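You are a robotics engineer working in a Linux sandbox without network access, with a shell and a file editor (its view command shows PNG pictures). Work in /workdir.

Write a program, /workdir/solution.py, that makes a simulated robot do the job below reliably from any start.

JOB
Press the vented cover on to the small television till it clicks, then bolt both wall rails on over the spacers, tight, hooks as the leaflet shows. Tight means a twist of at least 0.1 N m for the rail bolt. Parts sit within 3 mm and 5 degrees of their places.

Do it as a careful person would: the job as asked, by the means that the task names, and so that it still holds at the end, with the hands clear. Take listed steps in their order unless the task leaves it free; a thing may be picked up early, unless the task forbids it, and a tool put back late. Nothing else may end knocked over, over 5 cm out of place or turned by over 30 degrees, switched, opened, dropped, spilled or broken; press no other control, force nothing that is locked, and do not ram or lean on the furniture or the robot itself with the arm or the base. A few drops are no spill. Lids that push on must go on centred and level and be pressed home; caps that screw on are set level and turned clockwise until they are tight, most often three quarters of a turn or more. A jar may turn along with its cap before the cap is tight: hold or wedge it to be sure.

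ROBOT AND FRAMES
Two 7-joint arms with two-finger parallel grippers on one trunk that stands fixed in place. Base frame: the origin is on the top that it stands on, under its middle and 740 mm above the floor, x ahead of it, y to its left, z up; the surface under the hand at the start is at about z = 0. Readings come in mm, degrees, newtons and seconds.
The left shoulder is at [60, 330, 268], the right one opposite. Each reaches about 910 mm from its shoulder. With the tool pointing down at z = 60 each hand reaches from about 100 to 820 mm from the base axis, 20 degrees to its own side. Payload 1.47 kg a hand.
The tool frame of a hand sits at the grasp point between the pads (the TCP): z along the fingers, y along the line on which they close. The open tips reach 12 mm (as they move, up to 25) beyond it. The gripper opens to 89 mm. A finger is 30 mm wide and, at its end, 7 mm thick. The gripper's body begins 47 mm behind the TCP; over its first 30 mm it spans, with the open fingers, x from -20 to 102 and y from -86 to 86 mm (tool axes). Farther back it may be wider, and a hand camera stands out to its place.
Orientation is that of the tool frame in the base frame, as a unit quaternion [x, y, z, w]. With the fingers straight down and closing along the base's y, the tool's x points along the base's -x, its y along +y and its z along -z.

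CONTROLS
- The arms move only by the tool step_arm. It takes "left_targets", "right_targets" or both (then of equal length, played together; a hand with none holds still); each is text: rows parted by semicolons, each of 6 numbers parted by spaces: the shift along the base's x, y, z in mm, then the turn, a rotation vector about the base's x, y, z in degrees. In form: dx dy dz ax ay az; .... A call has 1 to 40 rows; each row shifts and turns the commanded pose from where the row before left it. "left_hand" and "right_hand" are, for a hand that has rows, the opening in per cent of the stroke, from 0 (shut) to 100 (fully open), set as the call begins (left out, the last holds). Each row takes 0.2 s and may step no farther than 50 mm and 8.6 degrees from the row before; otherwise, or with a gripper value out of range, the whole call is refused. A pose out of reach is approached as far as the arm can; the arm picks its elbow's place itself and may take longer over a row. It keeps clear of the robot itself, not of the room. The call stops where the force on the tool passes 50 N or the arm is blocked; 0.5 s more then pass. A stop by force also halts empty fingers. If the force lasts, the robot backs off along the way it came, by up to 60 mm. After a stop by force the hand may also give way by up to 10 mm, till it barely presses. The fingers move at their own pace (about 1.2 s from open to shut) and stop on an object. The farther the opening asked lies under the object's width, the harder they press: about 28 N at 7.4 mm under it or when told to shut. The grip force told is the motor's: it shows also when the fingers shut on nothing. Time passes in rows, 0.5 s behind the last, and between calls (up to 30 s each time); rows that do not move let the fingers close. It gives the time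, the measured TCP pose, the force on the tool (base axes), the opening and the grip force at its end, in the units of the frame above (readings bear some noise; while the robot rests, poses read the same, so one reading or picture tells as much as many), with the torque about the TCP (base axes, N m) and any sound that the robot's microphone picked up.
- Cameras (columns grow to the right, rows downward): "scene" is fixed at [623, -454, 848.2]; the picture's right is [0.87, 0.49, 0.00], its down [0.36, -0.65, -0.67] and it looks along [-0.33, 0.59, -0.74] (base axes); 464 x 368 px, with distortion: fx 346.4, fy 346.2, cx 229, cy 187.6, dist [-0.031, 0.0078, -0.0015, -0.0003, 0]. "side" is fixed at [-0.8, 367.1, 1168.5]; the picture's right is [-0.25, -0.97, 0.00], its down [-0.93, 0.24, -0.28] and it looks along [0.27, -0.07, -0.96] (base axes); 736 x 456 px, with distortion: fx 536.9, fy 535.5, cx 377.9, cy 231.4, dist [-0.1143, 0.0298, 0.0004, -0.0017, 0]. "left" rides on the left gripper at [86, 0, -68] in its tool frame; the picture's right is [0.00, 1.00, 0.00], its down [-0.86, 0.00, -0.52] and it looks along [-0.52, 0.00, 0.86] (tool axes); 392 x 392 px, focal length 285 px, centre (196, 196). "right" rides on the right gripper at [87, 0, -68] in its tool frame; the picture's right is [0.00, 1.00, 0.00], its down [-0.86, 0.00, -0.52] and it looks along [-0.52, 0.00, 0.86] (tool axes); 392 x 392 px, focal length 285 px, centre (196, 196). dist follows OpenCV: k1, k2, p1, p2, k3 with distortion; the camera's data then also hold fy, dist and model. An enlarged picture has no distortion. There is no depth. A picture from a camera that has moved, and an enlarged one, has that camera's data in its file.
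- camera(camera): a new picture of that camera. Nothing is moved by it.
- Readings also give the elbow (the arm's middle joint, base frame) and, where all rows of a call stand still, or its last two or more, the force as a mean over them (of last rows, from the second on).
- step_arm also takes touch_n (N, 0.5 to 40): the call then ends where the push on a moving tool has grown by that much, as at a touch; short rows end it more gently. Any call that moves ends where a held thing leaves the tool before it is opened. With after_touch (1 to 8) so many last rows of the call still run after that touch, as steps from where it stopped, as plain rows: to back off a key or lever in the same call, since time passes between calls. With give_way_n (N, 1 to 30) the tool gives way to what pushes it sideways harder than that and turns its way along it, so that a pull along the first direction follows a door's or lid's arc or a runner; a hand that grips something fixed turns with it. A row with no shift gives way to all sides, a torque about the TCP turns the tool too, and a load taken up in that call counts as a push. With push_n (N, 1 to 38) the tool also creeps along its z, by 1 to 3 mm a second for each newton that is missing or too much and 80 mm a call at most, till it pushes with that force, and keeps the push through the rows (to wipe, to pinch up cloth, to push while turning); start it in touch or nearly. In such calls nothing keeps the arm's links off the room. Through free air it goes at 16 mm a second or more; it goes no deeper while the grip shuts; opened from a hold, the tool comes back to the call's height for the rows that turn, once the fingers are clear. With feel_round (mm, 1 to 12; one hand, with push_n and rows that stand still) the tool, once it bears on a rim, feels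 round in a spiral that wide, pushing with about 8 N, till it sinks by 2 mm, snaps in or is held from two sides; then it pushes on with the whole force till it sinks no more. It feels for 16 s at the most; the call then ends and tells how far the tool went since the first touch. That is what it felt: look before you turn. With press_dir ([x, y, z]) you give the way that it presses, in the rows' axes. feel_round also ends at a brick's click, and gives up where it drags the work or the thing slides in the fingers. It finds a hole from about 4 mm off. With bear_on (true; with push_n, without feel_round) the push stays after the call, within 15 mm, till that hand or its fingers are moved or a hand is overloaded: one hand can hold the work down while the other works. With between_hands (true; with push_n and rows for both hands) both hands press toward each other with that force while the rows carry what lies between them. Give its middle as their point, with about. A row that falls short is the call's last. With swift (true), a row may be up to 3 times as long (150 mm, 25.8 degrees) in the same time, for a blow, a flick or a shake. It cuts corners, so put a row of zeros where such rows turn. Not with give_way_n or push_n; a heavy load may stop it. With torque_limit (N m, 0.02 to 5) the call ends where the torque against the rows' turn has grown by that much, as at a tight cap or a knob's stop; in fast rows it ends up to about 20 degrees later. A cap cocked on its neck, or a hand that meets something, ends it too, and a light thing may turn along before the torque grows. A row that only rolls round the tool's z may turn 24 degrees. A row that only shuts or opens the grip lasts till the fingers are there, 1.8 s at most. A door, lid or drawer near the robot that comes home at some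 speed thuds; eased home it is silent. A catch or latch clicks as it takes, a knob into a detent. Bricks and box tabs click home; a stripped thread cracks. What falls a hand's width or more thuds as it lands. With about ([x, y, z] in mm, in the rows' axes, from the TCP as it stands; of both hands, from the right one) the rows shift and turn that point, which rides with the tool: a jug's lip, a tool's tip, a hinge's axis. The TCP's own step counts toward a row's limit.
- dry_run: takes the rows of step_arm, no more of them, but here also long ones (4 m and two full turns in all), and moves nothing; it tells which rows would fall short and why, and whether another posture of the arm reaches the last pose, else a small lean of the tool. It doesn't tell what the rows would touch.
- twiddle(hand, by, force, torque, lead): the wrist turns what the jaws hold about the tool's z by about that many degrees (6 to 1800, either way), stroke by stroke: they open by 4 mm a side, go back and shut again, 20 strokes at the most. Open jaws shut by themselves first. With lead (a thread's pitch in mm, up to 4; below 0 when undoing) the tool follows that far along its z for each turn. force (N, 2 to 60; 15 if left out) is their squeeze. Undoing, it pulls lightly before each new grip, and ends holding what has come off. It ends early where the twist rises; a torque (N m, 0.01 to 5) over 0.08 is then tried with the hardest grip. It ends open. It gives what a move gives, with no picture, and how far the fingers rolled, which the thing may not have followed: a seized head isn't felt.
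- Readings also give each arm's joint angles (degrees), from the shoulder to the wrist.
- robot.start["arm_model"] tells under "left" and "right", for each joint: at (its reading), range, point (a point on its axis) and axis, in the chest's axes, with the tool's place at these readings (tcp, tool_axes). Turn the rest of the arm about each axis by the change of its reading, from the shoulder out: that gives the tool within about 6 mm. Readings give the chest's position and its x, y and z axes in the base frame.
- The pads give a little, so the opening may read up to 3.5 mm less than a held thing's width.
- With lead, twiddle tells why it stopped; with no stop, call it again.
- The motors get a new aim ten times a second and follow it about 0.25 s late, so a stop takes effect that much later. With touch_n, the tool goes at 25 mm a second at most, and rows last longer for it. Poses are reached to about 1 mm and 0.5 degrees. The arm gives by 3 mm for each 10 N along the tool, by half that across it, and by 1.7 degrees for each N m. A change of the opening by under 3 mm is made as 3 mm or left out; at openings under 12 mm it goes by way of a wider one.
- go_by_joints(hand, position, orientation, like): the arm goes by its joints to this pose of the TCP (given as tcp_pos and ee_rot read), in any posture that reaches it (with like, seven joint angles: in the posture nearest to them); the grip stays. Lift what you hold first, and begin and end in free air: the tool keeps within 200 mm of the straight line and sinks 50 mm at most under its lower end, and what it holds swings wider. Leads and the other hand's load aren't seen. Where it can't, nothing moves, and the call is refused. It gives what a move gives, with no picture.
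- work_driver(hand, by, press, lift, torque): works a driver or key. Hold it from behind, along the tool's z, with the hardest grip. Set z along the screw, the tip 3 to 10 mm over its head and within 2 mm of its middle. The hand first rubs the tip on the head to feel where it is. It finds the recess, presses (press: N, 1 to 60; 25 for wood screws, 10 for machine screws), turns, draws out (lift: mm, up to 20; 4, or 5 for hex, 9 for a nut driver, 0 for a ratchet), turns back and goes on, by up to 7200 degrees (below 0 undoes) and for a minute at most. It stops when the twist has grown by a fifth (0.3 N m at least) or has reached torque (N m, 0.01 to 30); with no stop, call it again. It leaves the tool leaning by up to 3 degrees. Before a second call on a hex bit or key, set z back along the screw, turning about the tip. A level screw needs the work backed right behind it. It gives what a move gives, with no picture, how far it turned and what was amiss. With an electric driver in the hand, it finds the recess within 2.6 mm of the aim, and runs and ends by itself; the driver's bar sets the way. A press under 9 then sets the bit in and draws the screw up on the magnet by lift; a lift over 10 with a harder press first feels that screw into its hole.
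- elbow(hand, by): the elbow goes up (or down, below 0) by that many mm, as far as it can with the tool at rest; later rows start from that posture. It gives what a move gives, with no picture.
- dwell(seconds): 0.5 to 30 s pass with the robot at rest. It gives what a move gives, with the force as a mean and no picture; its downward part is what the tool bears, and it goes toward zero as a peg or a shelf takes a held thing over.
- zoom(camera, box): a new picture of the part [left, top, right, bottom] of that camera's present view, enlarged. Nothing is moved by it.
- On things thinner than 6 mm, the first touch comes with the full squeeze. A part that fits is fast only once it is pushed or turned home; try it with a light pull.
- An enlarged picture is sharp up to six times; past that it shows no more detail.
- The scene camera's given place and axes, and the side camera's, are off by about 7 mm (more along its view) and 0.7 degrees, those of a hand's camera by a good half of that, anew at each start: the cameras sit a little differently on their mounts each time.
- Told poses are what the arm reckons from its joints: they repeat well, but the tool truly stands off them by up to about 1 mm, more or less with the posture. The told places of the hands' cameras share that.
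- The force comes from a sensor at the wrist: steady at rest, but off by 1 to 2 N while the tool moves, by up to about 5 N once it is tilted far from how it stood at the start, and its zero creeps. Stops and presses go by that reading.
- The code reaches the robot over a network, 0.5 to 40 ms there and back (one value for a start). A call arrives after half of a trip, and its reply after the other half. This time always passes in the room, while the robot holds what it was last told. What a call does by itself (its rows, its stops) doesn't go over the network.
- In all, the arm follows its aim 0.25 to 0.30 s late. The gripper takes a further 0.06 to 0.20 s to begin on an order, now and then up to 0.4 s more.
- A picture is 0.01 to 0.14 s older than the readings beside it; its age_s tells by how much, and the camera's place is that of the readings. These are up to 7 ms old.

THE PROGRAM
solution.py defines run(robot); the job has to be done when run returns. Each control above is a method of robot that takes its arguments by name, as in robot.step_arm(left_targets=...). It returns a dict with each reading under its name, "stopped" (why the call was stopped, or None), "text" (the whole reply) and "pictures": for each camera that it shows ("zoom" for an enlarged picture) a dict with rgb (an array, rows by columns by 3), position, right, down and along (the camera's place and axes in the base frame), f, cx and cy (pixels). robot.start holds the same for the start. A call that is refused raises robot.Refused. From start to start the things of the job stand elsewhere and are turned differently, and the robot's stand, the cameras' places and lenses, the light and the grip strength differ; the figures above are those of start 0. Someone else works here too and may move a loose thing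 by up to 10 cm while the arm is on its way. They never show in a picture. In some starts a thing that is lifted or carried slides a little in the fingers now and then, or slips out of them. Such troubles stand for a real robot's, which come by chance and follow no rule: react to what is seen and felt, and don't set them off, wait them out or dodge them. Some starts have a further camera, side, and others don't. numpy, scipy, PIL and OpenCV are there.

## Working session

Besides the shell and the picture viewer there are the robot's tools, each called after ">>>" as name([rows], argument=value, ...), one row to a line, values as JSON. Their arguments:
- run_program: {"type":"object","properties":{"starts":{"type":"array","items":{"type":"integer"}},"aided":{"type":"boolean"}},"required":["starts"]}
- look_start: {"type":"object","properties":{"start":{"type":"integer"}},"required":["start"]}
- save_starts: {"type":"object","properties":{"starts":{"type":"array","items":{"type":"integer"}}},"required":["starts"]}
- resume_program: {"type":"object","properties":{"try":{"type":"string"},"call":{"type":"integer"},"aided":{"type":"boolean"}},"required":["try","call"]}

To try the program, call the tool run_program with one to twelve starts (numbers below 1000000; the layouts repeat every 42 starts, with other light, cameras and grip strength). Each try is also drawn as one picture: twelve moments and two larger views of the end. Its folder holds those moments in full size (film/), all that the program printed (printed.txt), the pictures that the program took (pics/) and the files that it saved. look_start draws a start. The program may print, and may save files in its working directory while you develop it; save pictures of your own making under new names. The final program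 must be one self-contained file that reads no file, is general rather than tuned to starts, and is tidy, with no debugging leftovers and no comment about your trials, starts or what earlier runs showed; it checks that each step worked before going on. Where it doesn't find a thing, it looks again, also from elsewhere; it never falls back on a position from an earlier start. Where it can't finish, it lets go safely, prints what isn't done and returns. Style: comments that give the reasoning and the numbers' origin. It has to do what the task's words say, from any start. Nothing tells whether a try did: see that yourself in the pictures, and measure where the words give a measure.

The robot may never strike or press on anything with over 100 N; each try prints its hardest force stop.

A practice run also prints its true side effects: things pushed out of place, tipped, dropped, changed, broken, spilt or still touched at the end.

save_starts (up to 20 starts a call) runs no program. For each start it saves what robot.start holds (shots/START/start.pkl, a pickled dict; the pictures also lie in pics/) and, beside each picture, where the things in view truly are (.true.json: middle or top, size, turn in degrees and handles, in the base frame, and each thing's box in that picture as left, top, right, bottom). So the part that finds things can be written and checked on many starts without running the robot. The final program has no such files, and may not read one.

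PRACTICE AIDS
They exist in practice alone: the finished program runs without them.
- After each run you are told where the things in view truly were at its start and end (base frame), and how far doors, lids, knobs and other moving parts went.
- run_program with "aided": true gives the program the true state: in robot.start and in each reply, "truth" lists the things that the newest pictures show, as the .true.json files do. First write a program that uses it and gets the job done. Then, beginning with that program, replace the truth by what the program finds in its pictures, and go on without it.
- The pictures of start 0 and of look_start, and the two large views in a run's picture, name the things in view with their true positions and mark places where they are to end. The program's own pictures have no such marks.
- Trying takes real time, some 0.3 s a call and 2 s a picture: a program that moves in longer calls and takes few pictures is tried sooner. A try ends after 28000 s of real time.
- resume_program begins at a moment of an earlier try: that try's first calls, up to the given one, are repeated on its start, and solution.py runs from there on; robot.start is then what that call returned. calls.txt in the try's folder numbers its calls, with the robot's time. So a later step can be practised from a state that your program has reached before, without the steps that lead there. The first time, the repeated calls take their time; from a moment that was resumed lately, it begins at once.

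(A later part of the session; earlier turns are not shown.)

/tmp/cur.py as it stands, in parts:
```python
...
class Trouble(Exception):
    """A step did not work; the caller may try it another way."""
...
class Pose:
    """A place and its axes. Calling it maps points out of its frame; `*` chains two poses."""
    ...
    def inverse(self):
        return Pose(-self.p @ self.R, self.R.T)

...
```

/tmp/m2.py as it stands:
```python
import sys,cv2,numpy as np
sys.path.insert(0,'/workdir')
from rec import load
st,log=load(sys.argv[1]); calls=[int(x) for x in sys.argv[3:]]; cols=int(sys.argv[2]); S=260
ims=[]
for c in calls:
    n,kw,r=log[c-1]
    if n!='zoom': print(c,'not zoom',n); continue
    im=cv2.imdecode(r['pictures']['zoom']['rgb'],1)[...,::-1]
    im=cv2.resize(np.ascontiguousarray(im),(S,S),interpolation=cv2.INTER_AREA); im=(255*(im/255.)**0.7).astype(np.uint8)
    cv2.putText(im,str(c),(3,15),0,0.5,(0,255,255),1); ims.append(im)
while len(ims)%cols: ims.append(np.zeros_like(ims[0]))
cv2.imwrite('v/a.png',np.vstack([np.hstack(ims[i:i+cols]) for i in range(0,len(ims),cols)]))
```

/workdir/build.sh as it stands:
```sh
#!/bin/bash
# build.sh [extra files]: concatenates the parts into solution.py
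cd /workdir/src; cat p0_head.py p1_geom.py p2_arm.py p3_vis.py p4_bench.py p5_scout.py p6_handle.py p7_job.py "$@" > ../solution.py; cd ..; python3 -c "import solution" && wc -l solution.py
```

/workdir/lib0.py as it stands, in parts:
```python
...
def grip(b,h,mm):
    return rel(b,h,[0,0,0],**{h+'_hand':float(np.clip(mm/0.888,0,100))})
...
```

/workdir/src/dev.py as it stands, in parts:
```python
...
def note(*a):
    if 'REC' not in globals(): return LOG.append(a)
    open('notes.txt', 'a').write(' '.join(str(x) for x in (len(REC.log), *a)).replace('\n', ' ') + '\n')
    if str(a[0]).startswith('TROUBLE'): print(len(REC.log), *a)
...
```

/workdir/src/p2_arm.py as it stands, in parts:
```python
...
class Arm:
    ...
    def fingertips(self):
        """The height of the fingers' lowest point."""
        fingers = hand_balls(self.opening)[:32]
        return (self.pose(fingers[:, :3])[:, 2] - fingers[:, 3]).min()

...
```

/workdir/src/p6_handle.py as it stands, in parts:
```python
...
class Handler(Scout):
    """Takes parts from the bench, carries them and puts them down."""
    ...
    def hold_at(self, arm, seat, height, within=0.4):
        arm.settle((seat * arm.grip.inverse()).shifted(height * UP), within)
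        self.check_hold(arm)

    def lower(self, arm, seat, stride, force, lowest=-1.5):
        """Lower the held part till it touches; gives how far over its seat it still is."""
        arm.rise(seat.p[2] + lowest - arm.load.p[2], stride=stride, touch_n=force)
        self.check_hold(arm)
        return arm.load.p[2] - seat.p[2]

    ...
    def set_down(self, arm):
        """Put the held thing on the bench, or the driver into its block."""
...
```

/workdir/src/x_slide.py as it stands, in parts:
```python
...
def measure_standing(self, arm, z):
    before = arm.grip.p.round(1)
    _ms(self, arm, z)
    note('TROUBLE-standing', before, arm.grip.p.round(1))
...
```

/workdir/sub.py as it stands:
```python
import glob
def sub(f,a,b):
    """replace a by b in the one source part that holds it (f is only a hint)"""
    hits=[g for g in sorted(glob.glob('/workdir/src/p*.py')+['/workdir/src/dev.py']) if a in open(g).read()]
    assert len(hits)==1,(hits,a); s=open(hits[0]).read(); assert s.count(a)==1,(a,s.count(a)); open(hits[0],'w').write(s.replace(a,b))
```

```bash
cd /workdir; awk '$1>=364 && $1<=520' runs/067_start432/notes.txt | cut -c1-150 | grep -v "ring \|survey\|fallen\|bore" | head -70; python3 /tmp/m2.py runs/067_start432 4 $(awk '$1>=470 && $1<=505 && /in hand bolt|slot/ {print $1}' runs/067_start432/notes.txt | uniq)
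```

```text
364   slot 0.76 0.32 [-1.7  0.3]
364 TROUBLE fit_bolt (2,) the slot for the bolt is not where it was
376 mark 0 bolt [-1.1  0.5]
377 mark 1 bolt [-1.3  2.3]
378   slot 0.67 0.39 [-0.7 -0.7]
378 mark 2 rail None
379   slot 0.85 0.36 [-3.6  0.7]
379 mark 3 rail None
379 again 2 [-1.8 -0.3  0. ] 2.5
385 mark 0 bolt [-0.9  0.2]
386 mark 1 bolt [-1.3  1.7]
387   slot 0.7 0.43 [ 1.7 -2.6]
387 mark 2 rail [-1.9 -0.1]
388   slot 0.48 0.46 [ 3.2 -2.4]
388 mark 3 rail None
388 again 3 [-2.2  0.   0. ] 2.5
393 in hand bolt 1 [-0.   0.1  0.3] -1.2 0.82
402 measure rail 0.75 [ 4.9 -3.   0. ]
402 TROUBLE fit_bolt (2,) the hand has no room at the rail
405 measure rail 0.68 [-0.1  0.1  0. ]
408 measure rail 0.7 [ 0.9 -0.4  0. ]
415 grip rail right 34.0 [0.6 0.  0.7] 0
417 in hand rail 1 [0.  0.1 0.3] 1.3 0.86
419 in hand rail 1 [-0.   0.1  0.4] 1.4 0.86
421 mark 2 spacer [ 0.5 -0.9]
424 rail touch 0.0
427   slot 0.83 1.0 [-0.   0.5]
428   slot 0.39 0.0 [0. 0.]
428 rail error None
431 TROUBLE fit_bolt (2,) the rail's slots are not over the spacers
444 mark 0 bolt [ 0.1 -0.1]
445 mark 1 bolt [-0.4  0.2]
446 mark 2 spacer [-0.1 -0.6]
447 mark 3 spacer [-0.6  0.3]
447 again 4 [0.3 0.3 0. ] -0.0
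453 in hand rail 1 [ 0.   0.1 -1.4] -1.8 0.86
455 mark 2 spacer [ 0.9 -1.2]
462 rail touch 3.5
465   slot 1.0 1.0 [0.3 0.2]
466   slot 0.78 1.0 [ 1.6 -0.4]
466 rail error (array([ 0.9, -0.1]), -0.34)
471 measure bolt 0.75 [-0.9 -0.4  0. ]
474 measure bolt 0.67 [-0.4 -0.1  0. ]
478 grip bolt right 10.9 [0.3 0.3 0.2] 0
479 in hand bolt 0 [-0.7  0.2  0. ] 0.0 0.93
481 in hand bolt 1 [ 0.   0.  -0.1] -1.3 0.91
485 in hand bolt 1 [0.  0.9 5.6] 6.9 0.62
486   slot 1.0 0.96 [0.3 0.2]
489 in hand bolt 0 [-11.4   0.9   0. ] 4.0 0.45
489 TROUBLE-standing [ 4.2  1.1 37.2] [ 3.   1.1 27.5]
493 bolt touch 17.2 [-1.  -0.7]
494 in hand bolt 0 [-3.9 -0.1  0. ] 0.1 0.71
494 TROUBLE-standing [ 3.   1.1 27.5] [ 7.1  1.  28.2]
494 TROUBLE fit_bolt (2,) the bolt has slid along the pads
500 in hand bolt 1 [ 0.   0.  -0.3] 0.2 0.43
507 measure bolt 0.73 [-0.6 -0.3  0. ]
510 measure bolt 0.69 [-0.1 -0.1  0. ]
517 grip bolt right 10.5 [-0.2  0.1  0.3] 0
518 in hand bolt 0 [-0.9  0.1  0. ] 0.0 0.88
520 in hand bolt 1 [ 0.  -0.  -0.1] -0.7 1.0
```

View /workdir/v/a.png

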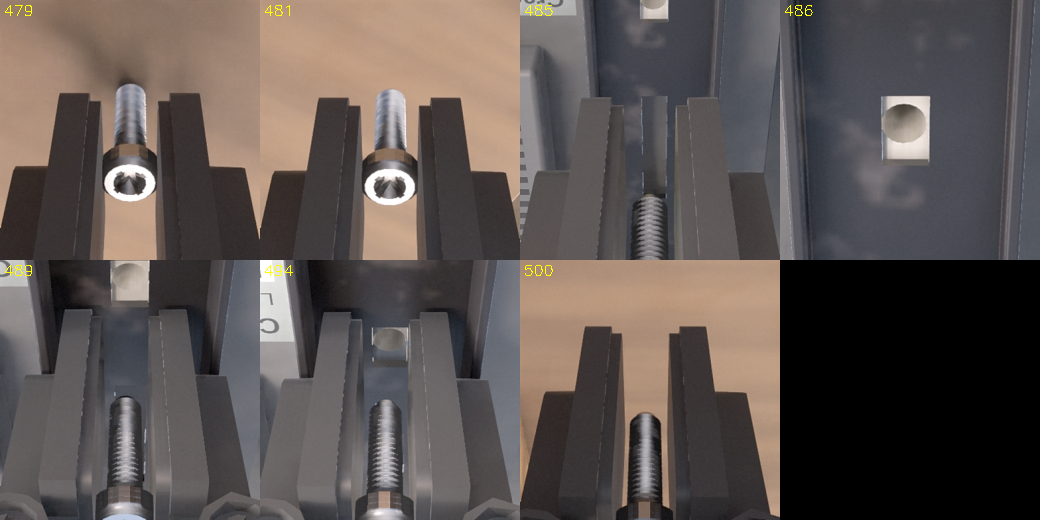

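```bash
cd /workdir && sed -n '/^class Trouble/,/^class Link/p' src/*.py | head -30; cat > /tmp/e.py <<'E'
from sub import sub
sub('', '''        self.slid = False               # whether that has changed since its height was last known
''', '''        self.sure = False               # whether it was seen to keep that pose since it last stood on something
''')
sub('', '''        arm.held, arm.width, arm.slid, thing.fitted = thing, arm.opening, False, False
''', '''        arm.held, arm.width, thing.fitted = thing, arm.opening, False
''')
sub('', '''            arm.grip, arm.slid = pad * change * pad.inverse() * arm.grip, lifted
''', '''            arm.grip = pad * change * pad.inverse() * arm.grip
        arm.sure = not lifted or arm.sure and agreement > 0.5 and not slid
''')
sub('', '''        if arm.slid:    # stand it on the rail's floor, which is whole from 6 to 30 mm inward of the hole
''', '''        if not arm.sure:    # stand it on the rail's floor, which is whole from 6 to 30 mm inward of the hole
''')
sub('', '''            self.hold_at(arm, floor, 14)
            self.lower(arm, floor, 1, 2.5, lowest=-12)
            self.measure_standing(arm, floor.p[2])
''', '''            self.hold_at(arm, floor, 14)
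            self.lower(arm, floor, 1, 2.5, lowest=-30)
            self.measure_standing(arm, floor.p[2])
            if arm.fingertips() - floor.p[2] < 8:       # they would land with it less than 6 mm in the bore
                raise BadGrip("the bolt has slid too far up the fingers")
''')
sub('', '''            self.set_down(arm)
            raise Trouble("the spacer had slid too far up the fingers")
''', '''            raise BadGrip("the spacer has slid too far up the fingers")
''')
sub('', '''            self.set_down(arm)
            raise Trouble("the part sat in the fingers so that it could not be brought to its place")
''', '''            raise BadGrip("the part sits in the fingers so that it cannot be brought to its place")
''')
sub('', '''                    if arm.held and attempt % 3 == 2:
''', '''                    if arm.held and (attempt % 3 == 2 or isinstance(reason, BadGrip)):
''')
E
grep -n "class Trouble" -A14 src/p*.py
```

```text
class Trouble(Exception):
    """A step did not work; the caller may try it another way."""


class Shifted(Trouble):
    """The set is not where it was measured."""


class Missing(Trouble):
    """A part has been looked for everywhere in vain."""


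# ------------------------------------------------------------------------------------ geometry

UP = np.array([0.0, 0.0, 1.0])


def norm(v):
    return np.linalg.norm(v, axis=-1)


def wrap(degrees, period=360.0):
    return (degrees + period / 2) % period - period / 2


def bearing(v):
    return np.degrees(np.arctan2(v[..., 1], v[..., 0]))


def spin(axis, degrees):
src/p0_head.py:26:class Trouble(Exception):
src/p0_head.py-27-    """A step did not work; the caller may try it another way."""
src/p0_head.py-28-
src/p0_head.py-29-
src/p0_head.py-30-class Shifted(Trouble):
src/p0_head.py-31-    """The set is not where it was measured."""
src/p0_head.py-32-
src/p0_head.py-33-
src/p0_head.py-34-class Missing(Trouble):
src/p0_head.py-35-    """A part has been looked for everywhere in vain."""
src/p0_head.py-36-
src/p0_head.py-37-
```

```bash
cd /workdir && cat >> /tmp/e.py <<'E'
sub('', '''class Missing(Trouble):
''', '''class BadGrip(Trouble):
    """A part has to be set down and taken anew."""


class Missing(Trouble):
''')
E
PYTHONPATH=/workdir python3 /tmp/e.py; sed -n '/    def step(/,/    def travel/p' src/p2_arm.py | head -130
```

```text
    def step(self, rows, opening=None, **options):
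        """Play rows of step_arm and keep track of the commanded pose."""
        self.parked = False
        if opening is not None:
            options[f"{self.side}_hand"] = float(np.clip(100 * opening / STROKE, 0, 100))
        reply = self.link("step_arm", **self.targets(rows), **options)
        total = np.sum(rows, 0)
        self.aim = Pose(self.aim.p + total[:3], nudge(total).R @ self.aim.R)
        if reply["stopped"] or "push_n" in options or "out of reach" in reply["text"]:
            self.aim = self.pose
        return reply

    def rows_to(self, target, stride):
        """Equal rows to a pose, within step_arm's limits of 40 rows and 8.6 degrees a row."""
        whole = np.r_[target.p - self.aim.p, turn_between(self.aim.R, target.R)]
        count = int(min(38, max(norm(whole[:3]) / stride, norm(whole[3:]) / 8) + 1))
        return [whole / count] * count

    def can_move(self, target):
        return "would fall short" not in self.link("dry_run", **self.targets(self.rows_to(target, 15)))["text"]

    def move(self, target, stride=35.0, **options):
        """Go straight to a pose, by `stride` mm a row at most, and come to rest there."""
        return self.step(self.rows_to(target, stride) + [STILL], **options)

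    def settle(self, target, within=0.4):
        """Go to a pose and trim what friction in the joints leaves, which is up to 0.7 mm."""
        self.move(target)
        for gain in (0.8, 0.6, 0.4, 0.4):
            miss = target.p - self.pose.p
            if norm(miss[:2]) < within and abs(miss[2]) < 1.5:
                return
            self.move(self.aim.shifted(gain * miss))
        if norm(target.p - self.pose.p) > 2:
            raise Trouble(f"the {self.side} hand does not get to its place")

    def rise(self, height, **options):
        return self.move(self.aim.shifted(height * UP), **options)

    def press(self, force, **options):
        return self.step([STILL] * 4, push_n=force, press_dir=[0, 0, -1], **options)

    def set_opening(self, opening):
        return self.step([STILL], opening)

    def put_down(self):
        """Lower whatever is in the fingers straight down till it touches, and let go of it there."""
        self.rise(2 - self.fingertips(), stride=2, touch_n=3)
        self.held = None
        self.set_opening(self.opening + 8)
        self.rise(40, stride=10)
        self.aim = self.pose

    def park(self):
        """Fold the arm up high, turned as far from the middle of the bench as the shelf allows."""
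        if self.parked:
            return
        turns = np.array([75.0, 50, 25, 0]) * np.sign(self.base[1])
        if self.room.tv is None and self.side == "left":
            turns = turns[-1:]      # the shelf's place is not known yet
        q, costs = self.postures(self.base + spin(UP, turns) @ [250, 0, 450], down(turns + 180), [0])
        self.travel(q[np.argmin(costs - abs(turns) / 100)])
        self.parked = True

    # Pictures

    def camera(self, tool=None):
        """The camera's pose (x right, y down, z along its view) for a tool pose."""
        return (tool or self.pose) * Pose(CAMERA_PLACE, CAMERA_AXES) * nudge(self.camera_error)

    def picture(self, box):
        data = self.link("zoom", camera=self.side, box=[int(v) for v in box])["pictures"]["zoom"]
        # The picture's axes are told to more digits than the tool's quaternion.
        u, _, vt = np.linalg.svd(np.array([data["right"], data["down"], data["along"]]).T @ CAMERA_AXES.T)
        tool = Pose(self.read("tcp_pos"), u @ vt)
        centre = np.array([data["cx"], data["cy"]]) - 0.5       # told for pixel corners
        return Shot(data["rgb"].astype(np.float32), data["f"], centre, tool, self.camera(tool), self.opening)

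    def look(self, target, width):
        """An enlarged picture of about `width` mm round a point."""
        x, y, depth = self.camera().inverse()(target)
        half = int(np.clip(FOCAL * width / depth / 2, 33, PICTURE / 2))     # sharp up to six times
        corner = np.clip(np.round(FOCAL * np.array([x, y]) / depth + PICTURE / 2 - half), 0, PICTURE - 2 * half)
        return self.picture([*corner, *(corner + 2 * half)])

    def panorama(self):
        """The whole view at twice the resolution, put together from its quarters."""
        if not self.held and self.opening < 80:
            self.set_opening(STROKE)
        half = PICTURE // 2
        shots = [self.picture([x, y, x + half, y + half]) for y in (0, half) for x in (0, half)]
        # Each quarter has an exposure of its own, so match them along their seams.
        a, b, c, d = (shot.rgb for shot in shots)
        upper = np.hstack([a, b * a[:, -2:].sum() / b[:, :2].sum()])
        lower = np.hstack([c, d * c[:, -2:].sum() / d[:, :2].sum()])
        return replace(shots[0], rgb=np.vstack([upper, lower * upper[-2:].sum() / lower[:2].sum()]))


def viewpoints(target, distance, yaw, pitch):
    """Tool places and axes from which the camera looks at a point."""
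    R = down(yaw, pitch)
    return target - R @ CAMERA_PLACE - (R @ CAMERA_AXES[:, 2]) * np.asarray(distance)[..., None], R
```

```bash
cd /workdir && cat > src/x_slide2.py <<'E'


# ===== development only: hold bolts off-centre and too high without knowing it
import random
_take, _close, _ms = Handler.take, Handler.close_on, Handler.measure_standing
ONCE = set()
def once(key):
    new = key not in ONCE; ONCE.add(key); return new
def take(self, grasp):
    kind = grasp.thing.kind
    k = sum(s == kind for s in self.stages)
    self.off = None
    if kind == 'bolt' and not grasp.thing.toppled and abs(grasp.tool.R[2, 0]) < 0.1 and once((kind, k)):
        self.off = np.array([random.uniform(-11, 11), 0, random.uniform(-3, 17)])
    off = self.off
    try: _take(self, grasp)
    finally: self.off = None
    if off is not None:
        arm = grasp.arm
        true = arm.grip.p.round(1)
        arm.grip = Pose(arm.grip.p + off, arm.grip.R)
        note('TROUBLE-OFF', kind, true)
def close_on(self, arm, thing, tool, width, opening):
    if thing.small and self.off is not None: tool = tool * Pose(self.off)
    return _close(self, arm, thing, tool, width, opening)
def measure_standing(self, arm, z):
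    before = arm.grip.p.round(1)
    _ms(self, arm, z)
    note('TROUBLE-standing', before, arm.grip.p.round(1))
Handler.take, Handler.close_on, Handler.measure_standing = take, close_on, measure_standing
E
./build.sh dev.py x_slide2.py
```

```text
2382 solution.py
```

>>> run_program(starts=[435,436,437,438,439])

```text
start 435: the program ran to its end; ended at 559 s after 402 calls; force stops 0; side effects: none; picture: runs/068_start435/film.png
truly, at the start (base frame, mm): rail spacer middle [526.0, 466.0, 7.0], turned -74.0 degrees; rail spacer middle [366.0, 309.0, 7.0], turned -84.0 degrees; rail spacer middle [467.0, 433.0, 7.0], turned 22.0 degrees; rail spacer middle [531.0, 369.0, 7.0], turned 24.0 degrees; short wall rail middle [191.0, -223.0, 13.0], turned 84.0 degrees; short wall rail middle [321.0, -292.0, 13.0], turned 91.0 degrees; vented cover middle [310.0, 420.0, 19.0], turned -87.0 degrees; rail bolt middle [184.0, -448.0, 13.0], turned 164.0 degrees; rail bolt middle [431.0, -435.0, 13.0], turned 70.0 degrees; rail bolt middle [488.0, -376.0, 13.0], turned 17.0 degrees; rail bolt middle [176.0, -329.0, 13.0], turned -154.0 degrees; electric cross screwdriver middle [506.0, -269.0, 159.0], turned -57.0 degrees; way bar (green end pushed in: it drives in; red: o middle [502.0, -271.0, 108.0], slid to 5.0 (shut -5.0, open 5.0); small television middle [357.0, 60.0, 33.0], turned -90.0 degrees; leaflet middle [631.0, 43.0, 133.0], turned -90.0 degrees; electric cross screwdriver shaft middle [506.0, -269.0, 55.0], turned to 0.0 degrees (shut 0.0, open 360.0)
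truly, at the end (base frame, mm): rail spacer middle [400.0, 10.0, 62.0], turned -133.0 degrees; rail spacer middle [400.0, 110.0, 62.0], turned -120.0 degrees; rail spacer middle [300.0, 110.0, 62.0], turned -38.0 degrees; rail spacer middle [300.0, 10.0, 62.0], turned -74.0 degrees; short wall rail middle [351.0, 10.0, 82.0], turned -90.0 degrees; short wall rail middle [349.0, 110.0, 82.0], turned -90.0 degrees; vented cover middle [350.0, 60.0, 56.0], turned -90.0 degrees; rail bolt middle [300.0, 110.0, 62.0], turned 127.0 degrees; rail bolt middle [400.0, 10.0, 62.0], turned 62.0 degrees; rail bolt middle [400.0, 110.0, 62.0], turned 116.0 degrees
truly, parts that move: way bar (green end pushed in: it drives in; red: o slides from -5 (shut) to 5 (open) mm: 5 at the start, 5 to 5 on the way, 5 at the end; electric cross screwdriver shaft turns from 0 (shut) to 360 (open) degrees: 0 at the start, -7674.5 to 0 on the way, -7674.5 at the end
242 TROUBLE-OFF bolt [ 6.  -0.2 44.4]
249 TROUBLE-standing [ 6.  -0.2 44.4] [ 6.  -0.2 44.4]
272 TROUBLE-OFF bolt [-0.  -0.2 39.5]
279 TROUBLE-standing [ 0.9 -0.2 37.5] [-0.  -0.1 38.5]
Done: the cover is on and both rails are bolted tight.
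calls 402 cpu 37

start 436: the program ran to its end; ended at 573 s after 397 calls; force stops 0; side effects: none; picture: runs/068_start436/film.png
truly, at the start (base frame, mm): rail spacer middle [524.0, 516.0, 7.0], turned 5.0 degrees; rail spacer middle [458.0, 665.0, 7.0], turned -75.0 degrees; rail spacer middle [449.0, 439.0, 7.0], turned -165.0 degrees; rail spacer middle [491.0, 472.0, 7.0], turned 12.0 degrees; short wall rail middle [292.0, -157.0, 13.0], turned 89.0 degrees; short wall rail middle [330.0, -248.0, 13.0], turned 89.0 degrees; vented cover middle [217.0, 483.0, 19.0], turned 11.0 degrees; rail bolt middle [262.0, -393.0, 13.0], turned -13.0 degrees; rail bolt middle [86.0, -181.0, 13.0], turned 15.0 degrees; rail bolt middle [203.0, -210.0, 13.0], turned 105.0 degrees; electric cross screwdriver middle [494.0, -210.0, 159.0], turned -77.0 degrees; way bar (green end pushed in: it drives in; red: o middle [489.0, -211.0, 108.0], slid to 5.0 (shut -5.0, open 5.0); electric cross screwdriver shaft middle [494.0, -210.0, 55.0], turned to 0.0 degrees (shut 0.0, open 360.0); tool block middle [495.0, -210.0, 35.0], turned -77.0 degrees; leaflet middle [631.0, 110.0, 133.0], turned -90.0 degrees; small television middle [357.0, 110.0, 33.0], turned -90.0 degrees
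truly, at the end (base frame, mm): rail spacer middle [400.0, 59.0, 62.0], turned -70.0 degrees; rail spacer middle [301.0, 60.0, 62.0], turned 150.0 degrees; rail spacer middle [400.0, 160.0, 62.0], turned 91.0 degrees; rail spacer middle [300.0, 160.0, 62.0], turned -34.0 degrees; short wall rail middle [350.0, 60.0, 82.0], turned -90.0 degrees; short wall rail middle [350.0, 160.0, 82.0], turned -90.0 degrees; vented cover middle [350.0, 110.0, 56.0], turned -90.0 degrees; rail bolt middle [300.0, 60.0, 62.0], turned -72.0 degrees; rail bolt middle [400.0, 160.0, 62.0], turned -136.0 degrees; rail bolt middle [300.0, 160.0, 62.0], turned 29.0 degrees
truly, parts that move: way bar (green end pushed in: it drives in; red: o slides from -5 (shut) to 5 (open) mm: 5 at the start, 5 to 5 on the way, 5 at the end; electric cross screwdriver shaft turns from 0 (shut) to 360 (open) degrees: 0 at the start, -8770.8 to 0 on the way, -8770.8 at the end
Done: the cover is on and both rails are bolted tight.
calls 397 cpu 33

start 437: the program ran to its end; ended at 1612 s after 553 calls; force stops 0; side effects: wt drill power is still touched; picture: runs/068_start437/film.png
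truly, at the start (base frame, mm): rail spacer middle [333.0, 323.0, 7.0], turned 65.0 degrees; rail spacer middle [420.0, 531.0, 7.0], turned -70.0 degrees; rail spacer middle [471.0, 397.0, 7.0], turned 126.0 degrees; rail spacer middle [245.0, 328.0, 7.0], turned 41.0 degrees; short wall rail middle [279.0, -228.0, 13.0], turned -87.0 degrees; short wall rail middle [287.0, -300.0, 13.0], turned 94.0 degrees; vented cover middle [171.0, 480.0, 19.0], turned 175.0 degrees; rail bolt middle [537.0, -345.0, 13.0], turned 171.0 degrees; rail bolt middle [405.0, -433.0, 13.0], turned -37.0 degrees; rail bolt middle [111.0, -73.0, 13.0], turned 143.0 degrees; rail bolt middle [191.0, -424.0, 13.0], turned -173.0 degrees; electric cross screwdriver middle [551.0, -241.0, 159.0], turned -65.0 degrees; way bar (green end pushed in: it drives in; red: o middle [547.0, -243.0, 108.0], slid to 5.0 (shut -5.0, open 5.0); electric cross screwdriver shaft middle [552.0, -241.0, 55.0], turned to 0.0 degrees (shut 0.0, open 360.0); tool block middle [552.0, -241.0, 35.0], turned -65.0 degrees; small television middle [357.0, 60.0, 33.0], turned -90.0 degrees
truly, at the end (base frame, mm): rail spacer middle [400.0, 12.0, 64.0], turned 89.0 degrees; rail spacer middle [401.0, 110.0, 62.0], turned -129.0 degrees; rail spacer middle [302.0, 12.0, 62.0], turned 68.0 degrees; rail spacer middle [301.0, 110.0, 62.0], turned -35.0 degrees; short wall rail middle [350.0, 110.0, 82.0], turned -90.0 degrees; short wall rail middle [354.0, -2.0, 80.0], turned -88.0 degrees; vented cover middle [350.0, 60.0, 56.0], turned -90.0 degrees; rail bolt middle [401.0, 9.0, 67.0], turned -66.0 degrees; rail bolt middle [327.0, -9.0, 68.0], turned 100.0 degrees; rail bolt middle [400.0, 110.0, 67.0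], turned -141.0 degrees; rail bolt middle [300.0, 110.0, 67.0], turned -155.0 degrees; electric cross screwdriver middle [125.0, -571.0, 419.0], turned -165.0 degrees; way bar (green end pushed in: it drives in; red: o middle [122.0, -561.0, 370.0], slid to 5.0 (shut -5.0, open 5.0); electric cross screwdriver shaft middle [122.0, -561.0, 316.0], turned to -87151.3 degrees (shut 0.0, open 360.0); job card middle [-20.0, 882.0, 208.0], turned 0.0 degrees
truly, parts that move: way bar (green end pushed in: it drives in; red: o slides from -5 (shut) to 5 (open) mm: 5 at the start, 5 to 5 on the way, 5 at the end; electric cross screwdriver shaft turns from 0 (shut) to 360 (open) degrees: 0 at the start, -87151.3 to 0 on the way, -87151.3 at the end
221 TROUBLE fit_rail (0, 1) the right arm was stopped: stopped (right hand): the held thing left the tool; the commanded pose is now the measured one
271 TROUBLE-OFF bolt [ 7.9  0.1 33.9]
293 TROUBLE-OFF bolt [-9.4  0.2 37.8]
300 TROUBLE-standing [ 0.6  0.2 42.9] [-9.6  0.1 37.8]
352 TROUBLE-OFF bolt [-0.2  0.1 37.8]
361 TROUBLE-standing [ 0.4 -0.1 36.8] [-0.3  0.  37.7]
389 TROUBLE tighten (0,) the bolt was not driven home
400 TROUBLE tighten (0,) the bolt was not driven home
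412 TROUBLE tighten (0,) the bolt was not driven home
429 TROUBLE tighten (0,) the bolt was not driven home
440 TROUBLE tighten (0,) the bolt was not driven home
450 TROUBLE tighten (0,) the bolt was not driven home
467 TROUBLE tighten (0,) the bolt was not driven home
478 TROUBLE tighten (0,) the bolt was not driven home
489 TROUBLE tighten (0,) the bolt was not driven home
509 TROUBLE tighten (0,) the bolt was not driven home
520 TROUBLE tighten (0,) the bolt was not driven home
530 TROUBLE tighten (0,) the bolt was not driven home
Stopped, as the bolt was not driven home. Not done: tighten bolt 1, tighten bolt 2, tighten bolt 3, tighten bolt 4, put the driver back
calls 553 cpu 42

start 438: the program ran to its end; ended at 631 s after 451 calls; force stops 0; side effects: none; picture: runs/068_start438/film.png
truly, at the start (base frame, mm): rail spacer middle [480.0, 278.0, 7.0], turned -81.0 degrees; rail spacer middle [153.0, -14.0, 7.0], turned 104.0 degrees; rail spacer middle [483.0, 343.0, 7.0], turned 88.0 degrees; rail spacer middle [469.0, 232.0, 7.0], turned -82.0 degrees; short wall rail middle [118.0, -546.0, 13.0], turned 56.0 degrees; short wall rail middle [154.0, -161.0, 13.0], turned -161.0 degrees; vented cover middle [269.0, 366.0, 19.0], turned 105.0 degrees; rail bolt middle [431.0, -384.0, 13.0], turned -116.0 degrees; rail bolt middle [413.0, -450.0, 13.0], turned 142.0 degrees; rail bolt middle [337.0, -400.0, 13.0], turned 44.0 degrees; rail bolt middle [538.0, -532.0, 13.0], turned 34.0 degrees; leaflet middle [631.0, -90.0, 133.0], turned -90.0 degrees; small television middle [357.0, -90.0, 33.0], turned -90.0 degrees; electric cross screwdriver middle [550.0, -442.0, 159.0], turned -94.0 degrees; cross screwdriver middle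 [551.0, 241.0, 15.0], turned -76.0 degrees; way bar (green end pushed in: it drives in; red: o middle [546.0, -442.0, 108.0], slid to 5.0 (shut -5.0, open 5.0)
truly, at the end (base frame, mm): rail spacer middle [400.0, -140.0, 62.0], turned -156.0 degrees; rail spacer middle [400.0, -40.0, 62.0], turned 134.0 degrees; rail spacer middle [300.0, -141.0, 62.0], turned 15.0 degrees; rail spacer middle [300.0, -40.0, 62.0], turned -82.0 degrees; short wall rail middle [350.0, -140.0, 82.0], turned -90.0 degrees; short wall rail middle [351.0, -40.0, 82.0], turned -90.0 degrees; vented cover middle [350.0, -90.0, 56.0], turned -90.0 degrees; rail bolt middle [400.0, -140.0, 62.0], turned -93.0 degrees; rail bolt middle [300.0, -40.0, 62.0], turned 32.0 degrees
truly, parts that move: way bar (green end pushed in: it drives in; red: o slides from -5 (shut) to 5 (open) mm: 5 at the start, 5 to 5 on the way, 5 at the end; electric cross screwdriver shaft turns from 0 (shut) to 360 (open) degrees: 0 at the start, -7696 to 0 on the way, -7696 at the end
239 TROUBLE fit_bolt (0,) the fingers were held up on the way to the bolt
286 TROUBLE-OFF bolt [-5.9  0.  38.9]
292 TROUBLE-standing [-2.6  0.5 34.5] [-6.1  0.  38.9]
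314 TROUBLE-OFF bolt [-2.8 -0.  37.9]
321 TROUBLE-standing [-3.4  0.  38.4] [-2.9  0.  37.8]
375 TROUBLE-OFF bolt [ 8.5 -0.2 36.2]
386 TROUBLE-standing [ 7.   0.1 37.5] [ 8.3  0.1 36.2]
Done: the cover is on and both rails are bolted tight.
calls 451 cpu 124

start 439: the program ran to its end; ended at 674 s after 491 calls; force stops 0; side effects: none; picture: runs/068_start439/film.png
truly, at the start (base frame, mm): rail spacer middle [413.0, 524.0, 7.0], turned -50.0 degrees; rail spacer middle [405.0, 562.0, 7.0], turned -135.0 degrees; rail spacer middle [303.0, 396.0, 7.0], turned 17.0 degrees; rail spacer middle [360.0, 426.0, 7.0], turned -91.0 degrees; short wall rail middle [254.0, -181.0, 13.0], turned -88.0 degrees; short wall rail middle [380.0, -244.0, 13.0], turned 92.0 degrees; vented cover middle [242.0, 527.0, 19.0], turned 80.0 degrees; rail bolt middle [278.0, -356.0, 13.0], turned 24.0 degrees; rail bolt middle [436.0, -333.0, 13.0], turned 150.0 degrees; rail bolt middle [120.0, -185.0, 13.0], turned -47.0 degrees; rail bolt middle [415.0, -373.0, 13.0], turned 180.0 degrees; coin middle [170.0, 892.0, 209.0], turned -90.0 degrees; electric cross screwdriver middle [553.0, -252.0, 159.0], turned -101.0 degrees; coin middle [120.0, 902.0, 209.0], turned -90.0 degrees; leaflet middle [631.0, 110.0, 133.0], turned -90.0 degrees; way bar (green end pushed in: it drives in; red: o middle [549.0, -251.0, 108.0], slid to 5.0 (shut -5.0, open 5.0)
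truly, at the end (base frame, mm): rail spacer middle [400.0, 60.0, 62.0], turned -171.0 degrees; rail spacer middle [300.0, 60.0, 62.0], turned -179.0 degrees; rail spacer middle [401.0, 160.0, 62.0], turned -26.0 degrees; rail spacer middle [300.0, 160.0, 62.0], turned -137.0 degrees; short wall rail middle [352.0, 160.0, 82.0], turned -90.0 degrees; short wall rail middle [351.0, 59.0, 82.0], turned -90.0 degrees; vented cover middle [350.0, 110.0, 56.0], turned -90.0 degrees; rail bolt middle [300.0, 160.0, 62.0], turned -42.0 degrees; rail bolt middle [400.0, 60.0, 62.0], turned -106.0 degrees; rail bolt middle [400.0, 160.0, 62.0], turned -179.0 degrees; rail bolt middle [300.0, 60.0, 62.0], turned 131.0 degrees; coin middle [170.0, 892.0, 209.0], turned -90.0 degrees; coin middle [120.0, 902.0, 209.0], turned -90.0 degrees
truly, parts that move: way bar (green end pushed in: it drives in; red: o slides from -5 (shut) to 5 (open) mm: 5 at the start, 5 to 5 on the way, 5 at the end; electric cross screwdriver shaft turns from 0 (shut) to 360 (open) degrees: 0 at the start, -7716.6 to 0 on the way, -7716.6 at the end
180 TROUBLE fit_spacer (3,) the spacer has been moved
279 TROUBLE-OFF bolt [ 6.3  0.  32.5]
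287 TROUBLE-standing [ 1.9 -0.1 38.2] [ 6.3  0.1 32.3]
287 TROUBLE fit_bolt (0,) the bolt has slid too far up the fingers
334 TROUBLE-OFF bolt [ 2.3  0.1 29.1]
342 TROUBLE-standing [-3.7 -0.4 35.4] [ 2.1  0.  29.1]
342 TROUBLE fit_bolt (1,) the bolt has slid too far up the fingers
Done: the cover is on and both rails are bolted tight.
calls 491 cpu 49
```

```bash
cd /workdir; awk '$1>=218 && $1<=402' runs/068_start437/notes.txt | cut -c1-170 | grep -v "survey\|fallen\|bore\|measure" | head -80; python3 /tmp/m2.py runs/068_start437 5 $(awk '$1>=268 && $1<=392 && /in hand bolt|slot|mark/ {print $1}' runs/068_start437/notes.txt | uniq | head -12) $(awk '$1>=375 && $1<=402 && /mark/ {print $1}' runs/068_start437/notes.txt | uniq | head -3)
```

```text
218 grip rail right 33.8 [0.3 0.8 0.3] 10
220 in hand rail 1 [ 0.   0.2 -0.4] -0.3 0.92
241 grip rail right 33.8 [0.3 0.3 0.9] 0
243 in hand rail 1 [ 0.   0.1 -1. ] -0.5 0.95
245 in hand rail 1 [ 0.   0.1 -1. ] -0.8 1.0
247   ring 0.82 1.25
247 mark 0 spacer [-0.3  0.7]
250 rail touch 5.3
253   slot 1.0 1.0 [-0.5  0.5]
254   slot 1.0 1.0 [-1.4  0.3]
254 rail error (array([-0.9,  0.4]), -0.11)
268 grip bolt right 10.3 [ 6.  -6.3  9.5] 0
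269 in hand bolt 0 [0.9 0.1 0. ] 0.0 0.98
271 in hand bolt 1 [ 0. -0.  0.] 0.0 0.98
271 TROUBLE-OFF bolt [ 7.9  0.1 33.9]
274 in hand bolt 1 [0.  0.4 0.2] 3.7 0.77
275   slot 0.96 1.0 [-0.8  0.4]
277 bolt touch 7.3 [-0.5  0.4]
280   ring 0.68 1.2
280 mark 0 bolt [-2.5  0.4]
290 grip bolt right 10.6 [2.1 9.7 5.6] 0
291 in hand bolt 0 [-0.5  0.2  0. ] 0.0 0.89
293 in hand bolt 1 [-0.  -0.  -0.1] -0.3 0.91
293 TROUBLE-OFF bolt [-9.4  0.2 37.8]
296 in hand bolt 1 [ 0.   0.2 -0.5] 0.0 0.29
297   slot 0.8 1.0 [-1.4  0.3]
300 in hand bolt 0 [10.1 -0.1  0. ] -0.2 0.91
300 TROUBLE-standing [ 0.6  0.2 42.9] [-9.6  0.1 37.8]
304 bolt touch 7.4 [0.4 0.2]
307   ring 0.93 1.66
307 mark 1 bolt [0.1 0.6]
321 grip bolt right 10.6 [ 0.4  0.1 -0.5] 20
322 in hand bolt 0 [-0.9  0.   0. ] 0.0 0.8
324 in hand bolt 1 [ 0. -0. -0.] -0.3 0.8
327 in hand bolt 1 [ 0. -0.  0.] -0.3 0.8
329   slot 0.8 1.0 [-0.3 -0. ]
335 bolt touch 4.7 [-0.6 -0.5]
338   ring 0.95 1.91
338 mark 2 bolt [-0.3  0.3]
349 grip bolt right 10.6 [0.7 0.7 5.6] 0
350 in hand bolt 0 [-0.3  0.1  0. ] 0.0 0.75
352 in hand bolt 1 [ 0. -0.  0.] -0.4 0.79
352 TROUBLE-OFF bolt [-0.2  0.1 37.8]
355 in hand bolt 1 [-0.  -0.1  6.1] -0.9 0.73
356   slot 0.8 1.0 [-0.7 -0.5]
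361 in hand bolt 0 [0.8 0.1 0. ] 0.4 0.79
361 TROUBLE-standing [ 0.4 -0.1 36.8] [-0.3  0.  37.7]
364 bolt touch 7.7 [-0.2  0.3]
367   ring 0.88 1.71
367 mark 3 bolt [-0.4  0.6]
375 grip driver right 42.2 [-0.  -0.  -0.1] 0
376 in hand driver 0 [-0.8  0.   0. ] 0.0 1.0
378 in hand driver 1 [-0.   0.   0.2] 0.0 1.0
380 in hand driver 1 [-0.   0.   0.2] 0.0 1.0
381   ring 1.0 1.97
381 mark 0 bolt [ 6.4 -3.9]
386 drive 0.0 10.6 [-1.9 -7.1] [-0.07  0.03  0.  ] ['stopped: it turns freely and follows no thread']
389 in hand driver 1 [0.  0.  3.8] 0.0 1.0
389 TROUBLE tighten (0,) the bolt was not driven home
393 in hand driver 1 [0.  0.  0.1] 0.0 1.0
394   ring 0.62 1.44
394 mark 0 bolt [-8.3 -2.5]
397 drive 0.0 6.9 [-2.2 -6.7] [-0.04  0.05  0.  ] ['stopped: it turns freely and follows no thread']
400 in hand driver 1 [0. 0. 1.] 0.0 1.0
400 TROUBLE tighten (0,) the bolt was not driven home
```

View /workdir/v/a.png

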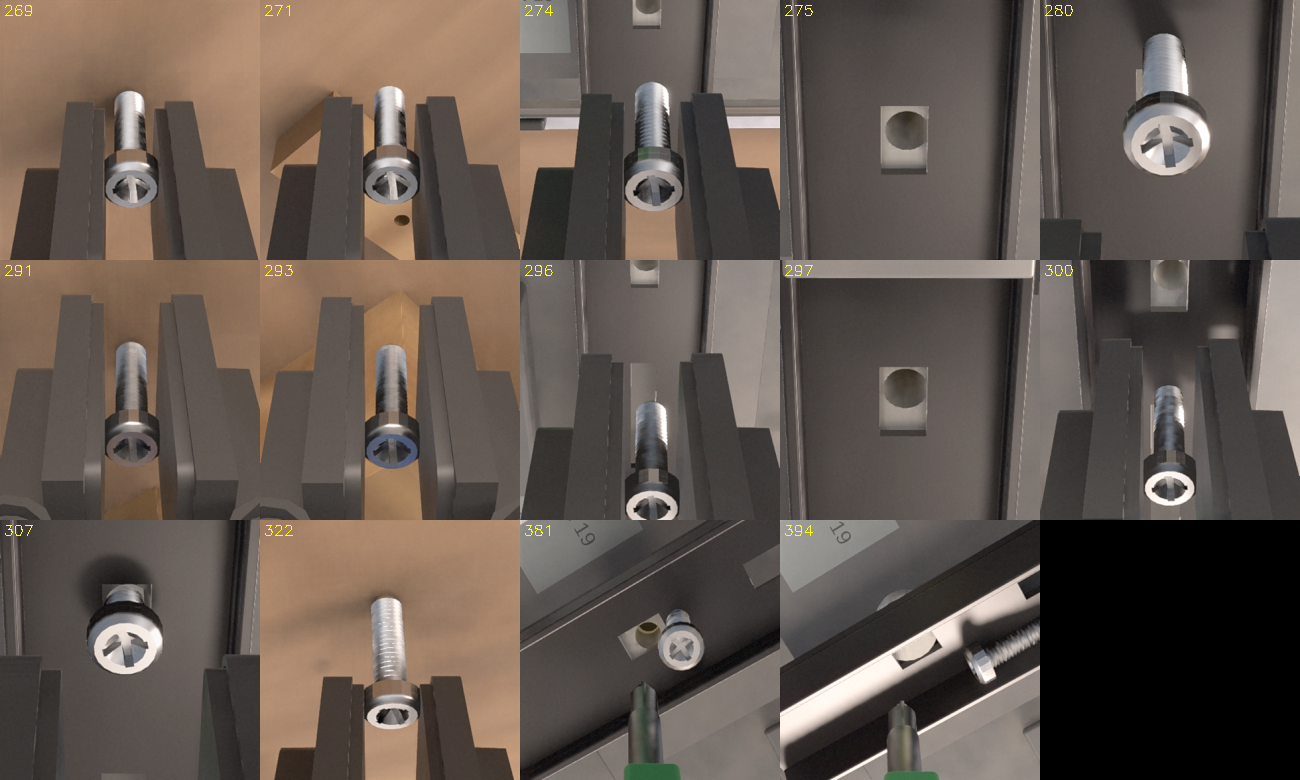

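```bash
cd /workdir && awk '$1>=409' runs/068_start437/notes.txt | cut -c1-190 | grep -v "survey\|fallen\|bore\|ring" | (head -22; echo ...; tail -14); tail -26 runs/068_start437/calls.txt | cut -c1-150; python3 /tmp/m2.py runs/068_start437 4 $(awk '$1>=409 && /in hand driver|hole/ {print $1}' runs/068_start437/notes.txt | uniq | sed -n '1,4p') $(awk '$1>=409 && /in hand driver|hole/ {print $1}' runs/068_start437/notes.txt | uniq | tail -4); grep -h "bolt touch " runs/06[678]*/notes.txt | awk '{print $4}' | sort -n | tr '\n' ' '
```

```text
409 drive 0.0 6.1 [ 1.3 -3.6] [-0.05  0.01  0.01] ['stopped: it turns freely and follows no thread']
412 in hand driver 1 [ 0.  -0.   1.7] 0.0 1.0
412 TROUBLE tighten (0,) the bolt was not driven home
416 in hand driver 1 [-0.   0.   1.8] 0.0 1.0
417 hole [ 0.3 -0.1  0. ]
421 home 67.15751445924752
423 in hand driver 1 [-0.   0.   1.7] 0.0 1.0
424 mark 0 bolt [-7.9 -2. ]
426 drive 0.0 6.6 [-0.7 -4.7] [-0.01  0.02 -0.01] ['stopped: it turns freely and follows no thread']
429 in hand driver 1 [ 0.  -0.   2.4] 0.0 1.0
429 TROUBLE tighten (0,) the bolt was not driven home
433 in hand driver 1 [0. 0. 0.] 0.0 1.0
434 mark 0 bolt [-7.7 -2. ]
437 drive 0.0 4.7 [-0.7 -4.1] [-0.03  0.   -0.01] ['stopped: it turns freely and follows no thread']
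440 in hand driver 1 [0.  0.  0.2] 0.0 1.0
440 TROUBLE tighten (0,) the bolt was not driven home
444 in hand driver 1 [-0.   0.   0.2] 0.0 1.0
445 mark 0 bolt [-7.6 -2.1]
447 drive 0.0 4.3 [-1.1 -2.8] [ 0.01 -0.01 -0.01] ['stopped: it turns freely and follows no thread']
450 in hand driver 1 [0.  0.  0.5] 0.0 1.0
450 TROUBLE tighten (0,) the bolt was not driven home
454 in hand driver 1 [0.  0.  0.6] 0.0 1.0
...
528 1554.3 s step_arm
529 1555.9 s step_arm
530 1555.9 s zoom
531 1557.7 s step_arm
532 1558.7 s step_arm
533 1560.3 s go_by_joints
534 1560.3 s zoom
535 1560.3 s zoom
536 1561.5 s step_arm
537 1562.5 s step_arm
538 1563.5 s step_arm
539 1564.6 s step_arm
540 1581.8 s step_arm
541 1583.0 s step_arm
542 1583.9 s go_by_joints
543 1583.9 s zoom
544 1583.9 s zoom
545 1585.2 s step_arm
546 1586.1 s step_arm
547 1587.1 s step_arm
548 1588.1 s step_arm
549 1589.2 s step_arm
550 1606.4 s step_arm
551 1607.6 s step_arm
552 1610.0 s go_by_joints
553 1611.7 s go_by_joints
2 2 2.5 2.5 2.5 2.6 3.0 3.1 3.2 3.3 3.3 3.5 3.7 3.7 3.8 4.0 4.0 4.0 4.0 4.1 4.1 4.3 4.4 4.4 4.5 4.5 4.5 4.5 4.7 4.8 4.9 5.1 5.1 6.3 6.4 7.3 7.4 7.6 7.7 8.6 9.2 9.4 9.7 14.4 14.7 16.5 17.2 21.6 22.6 
```

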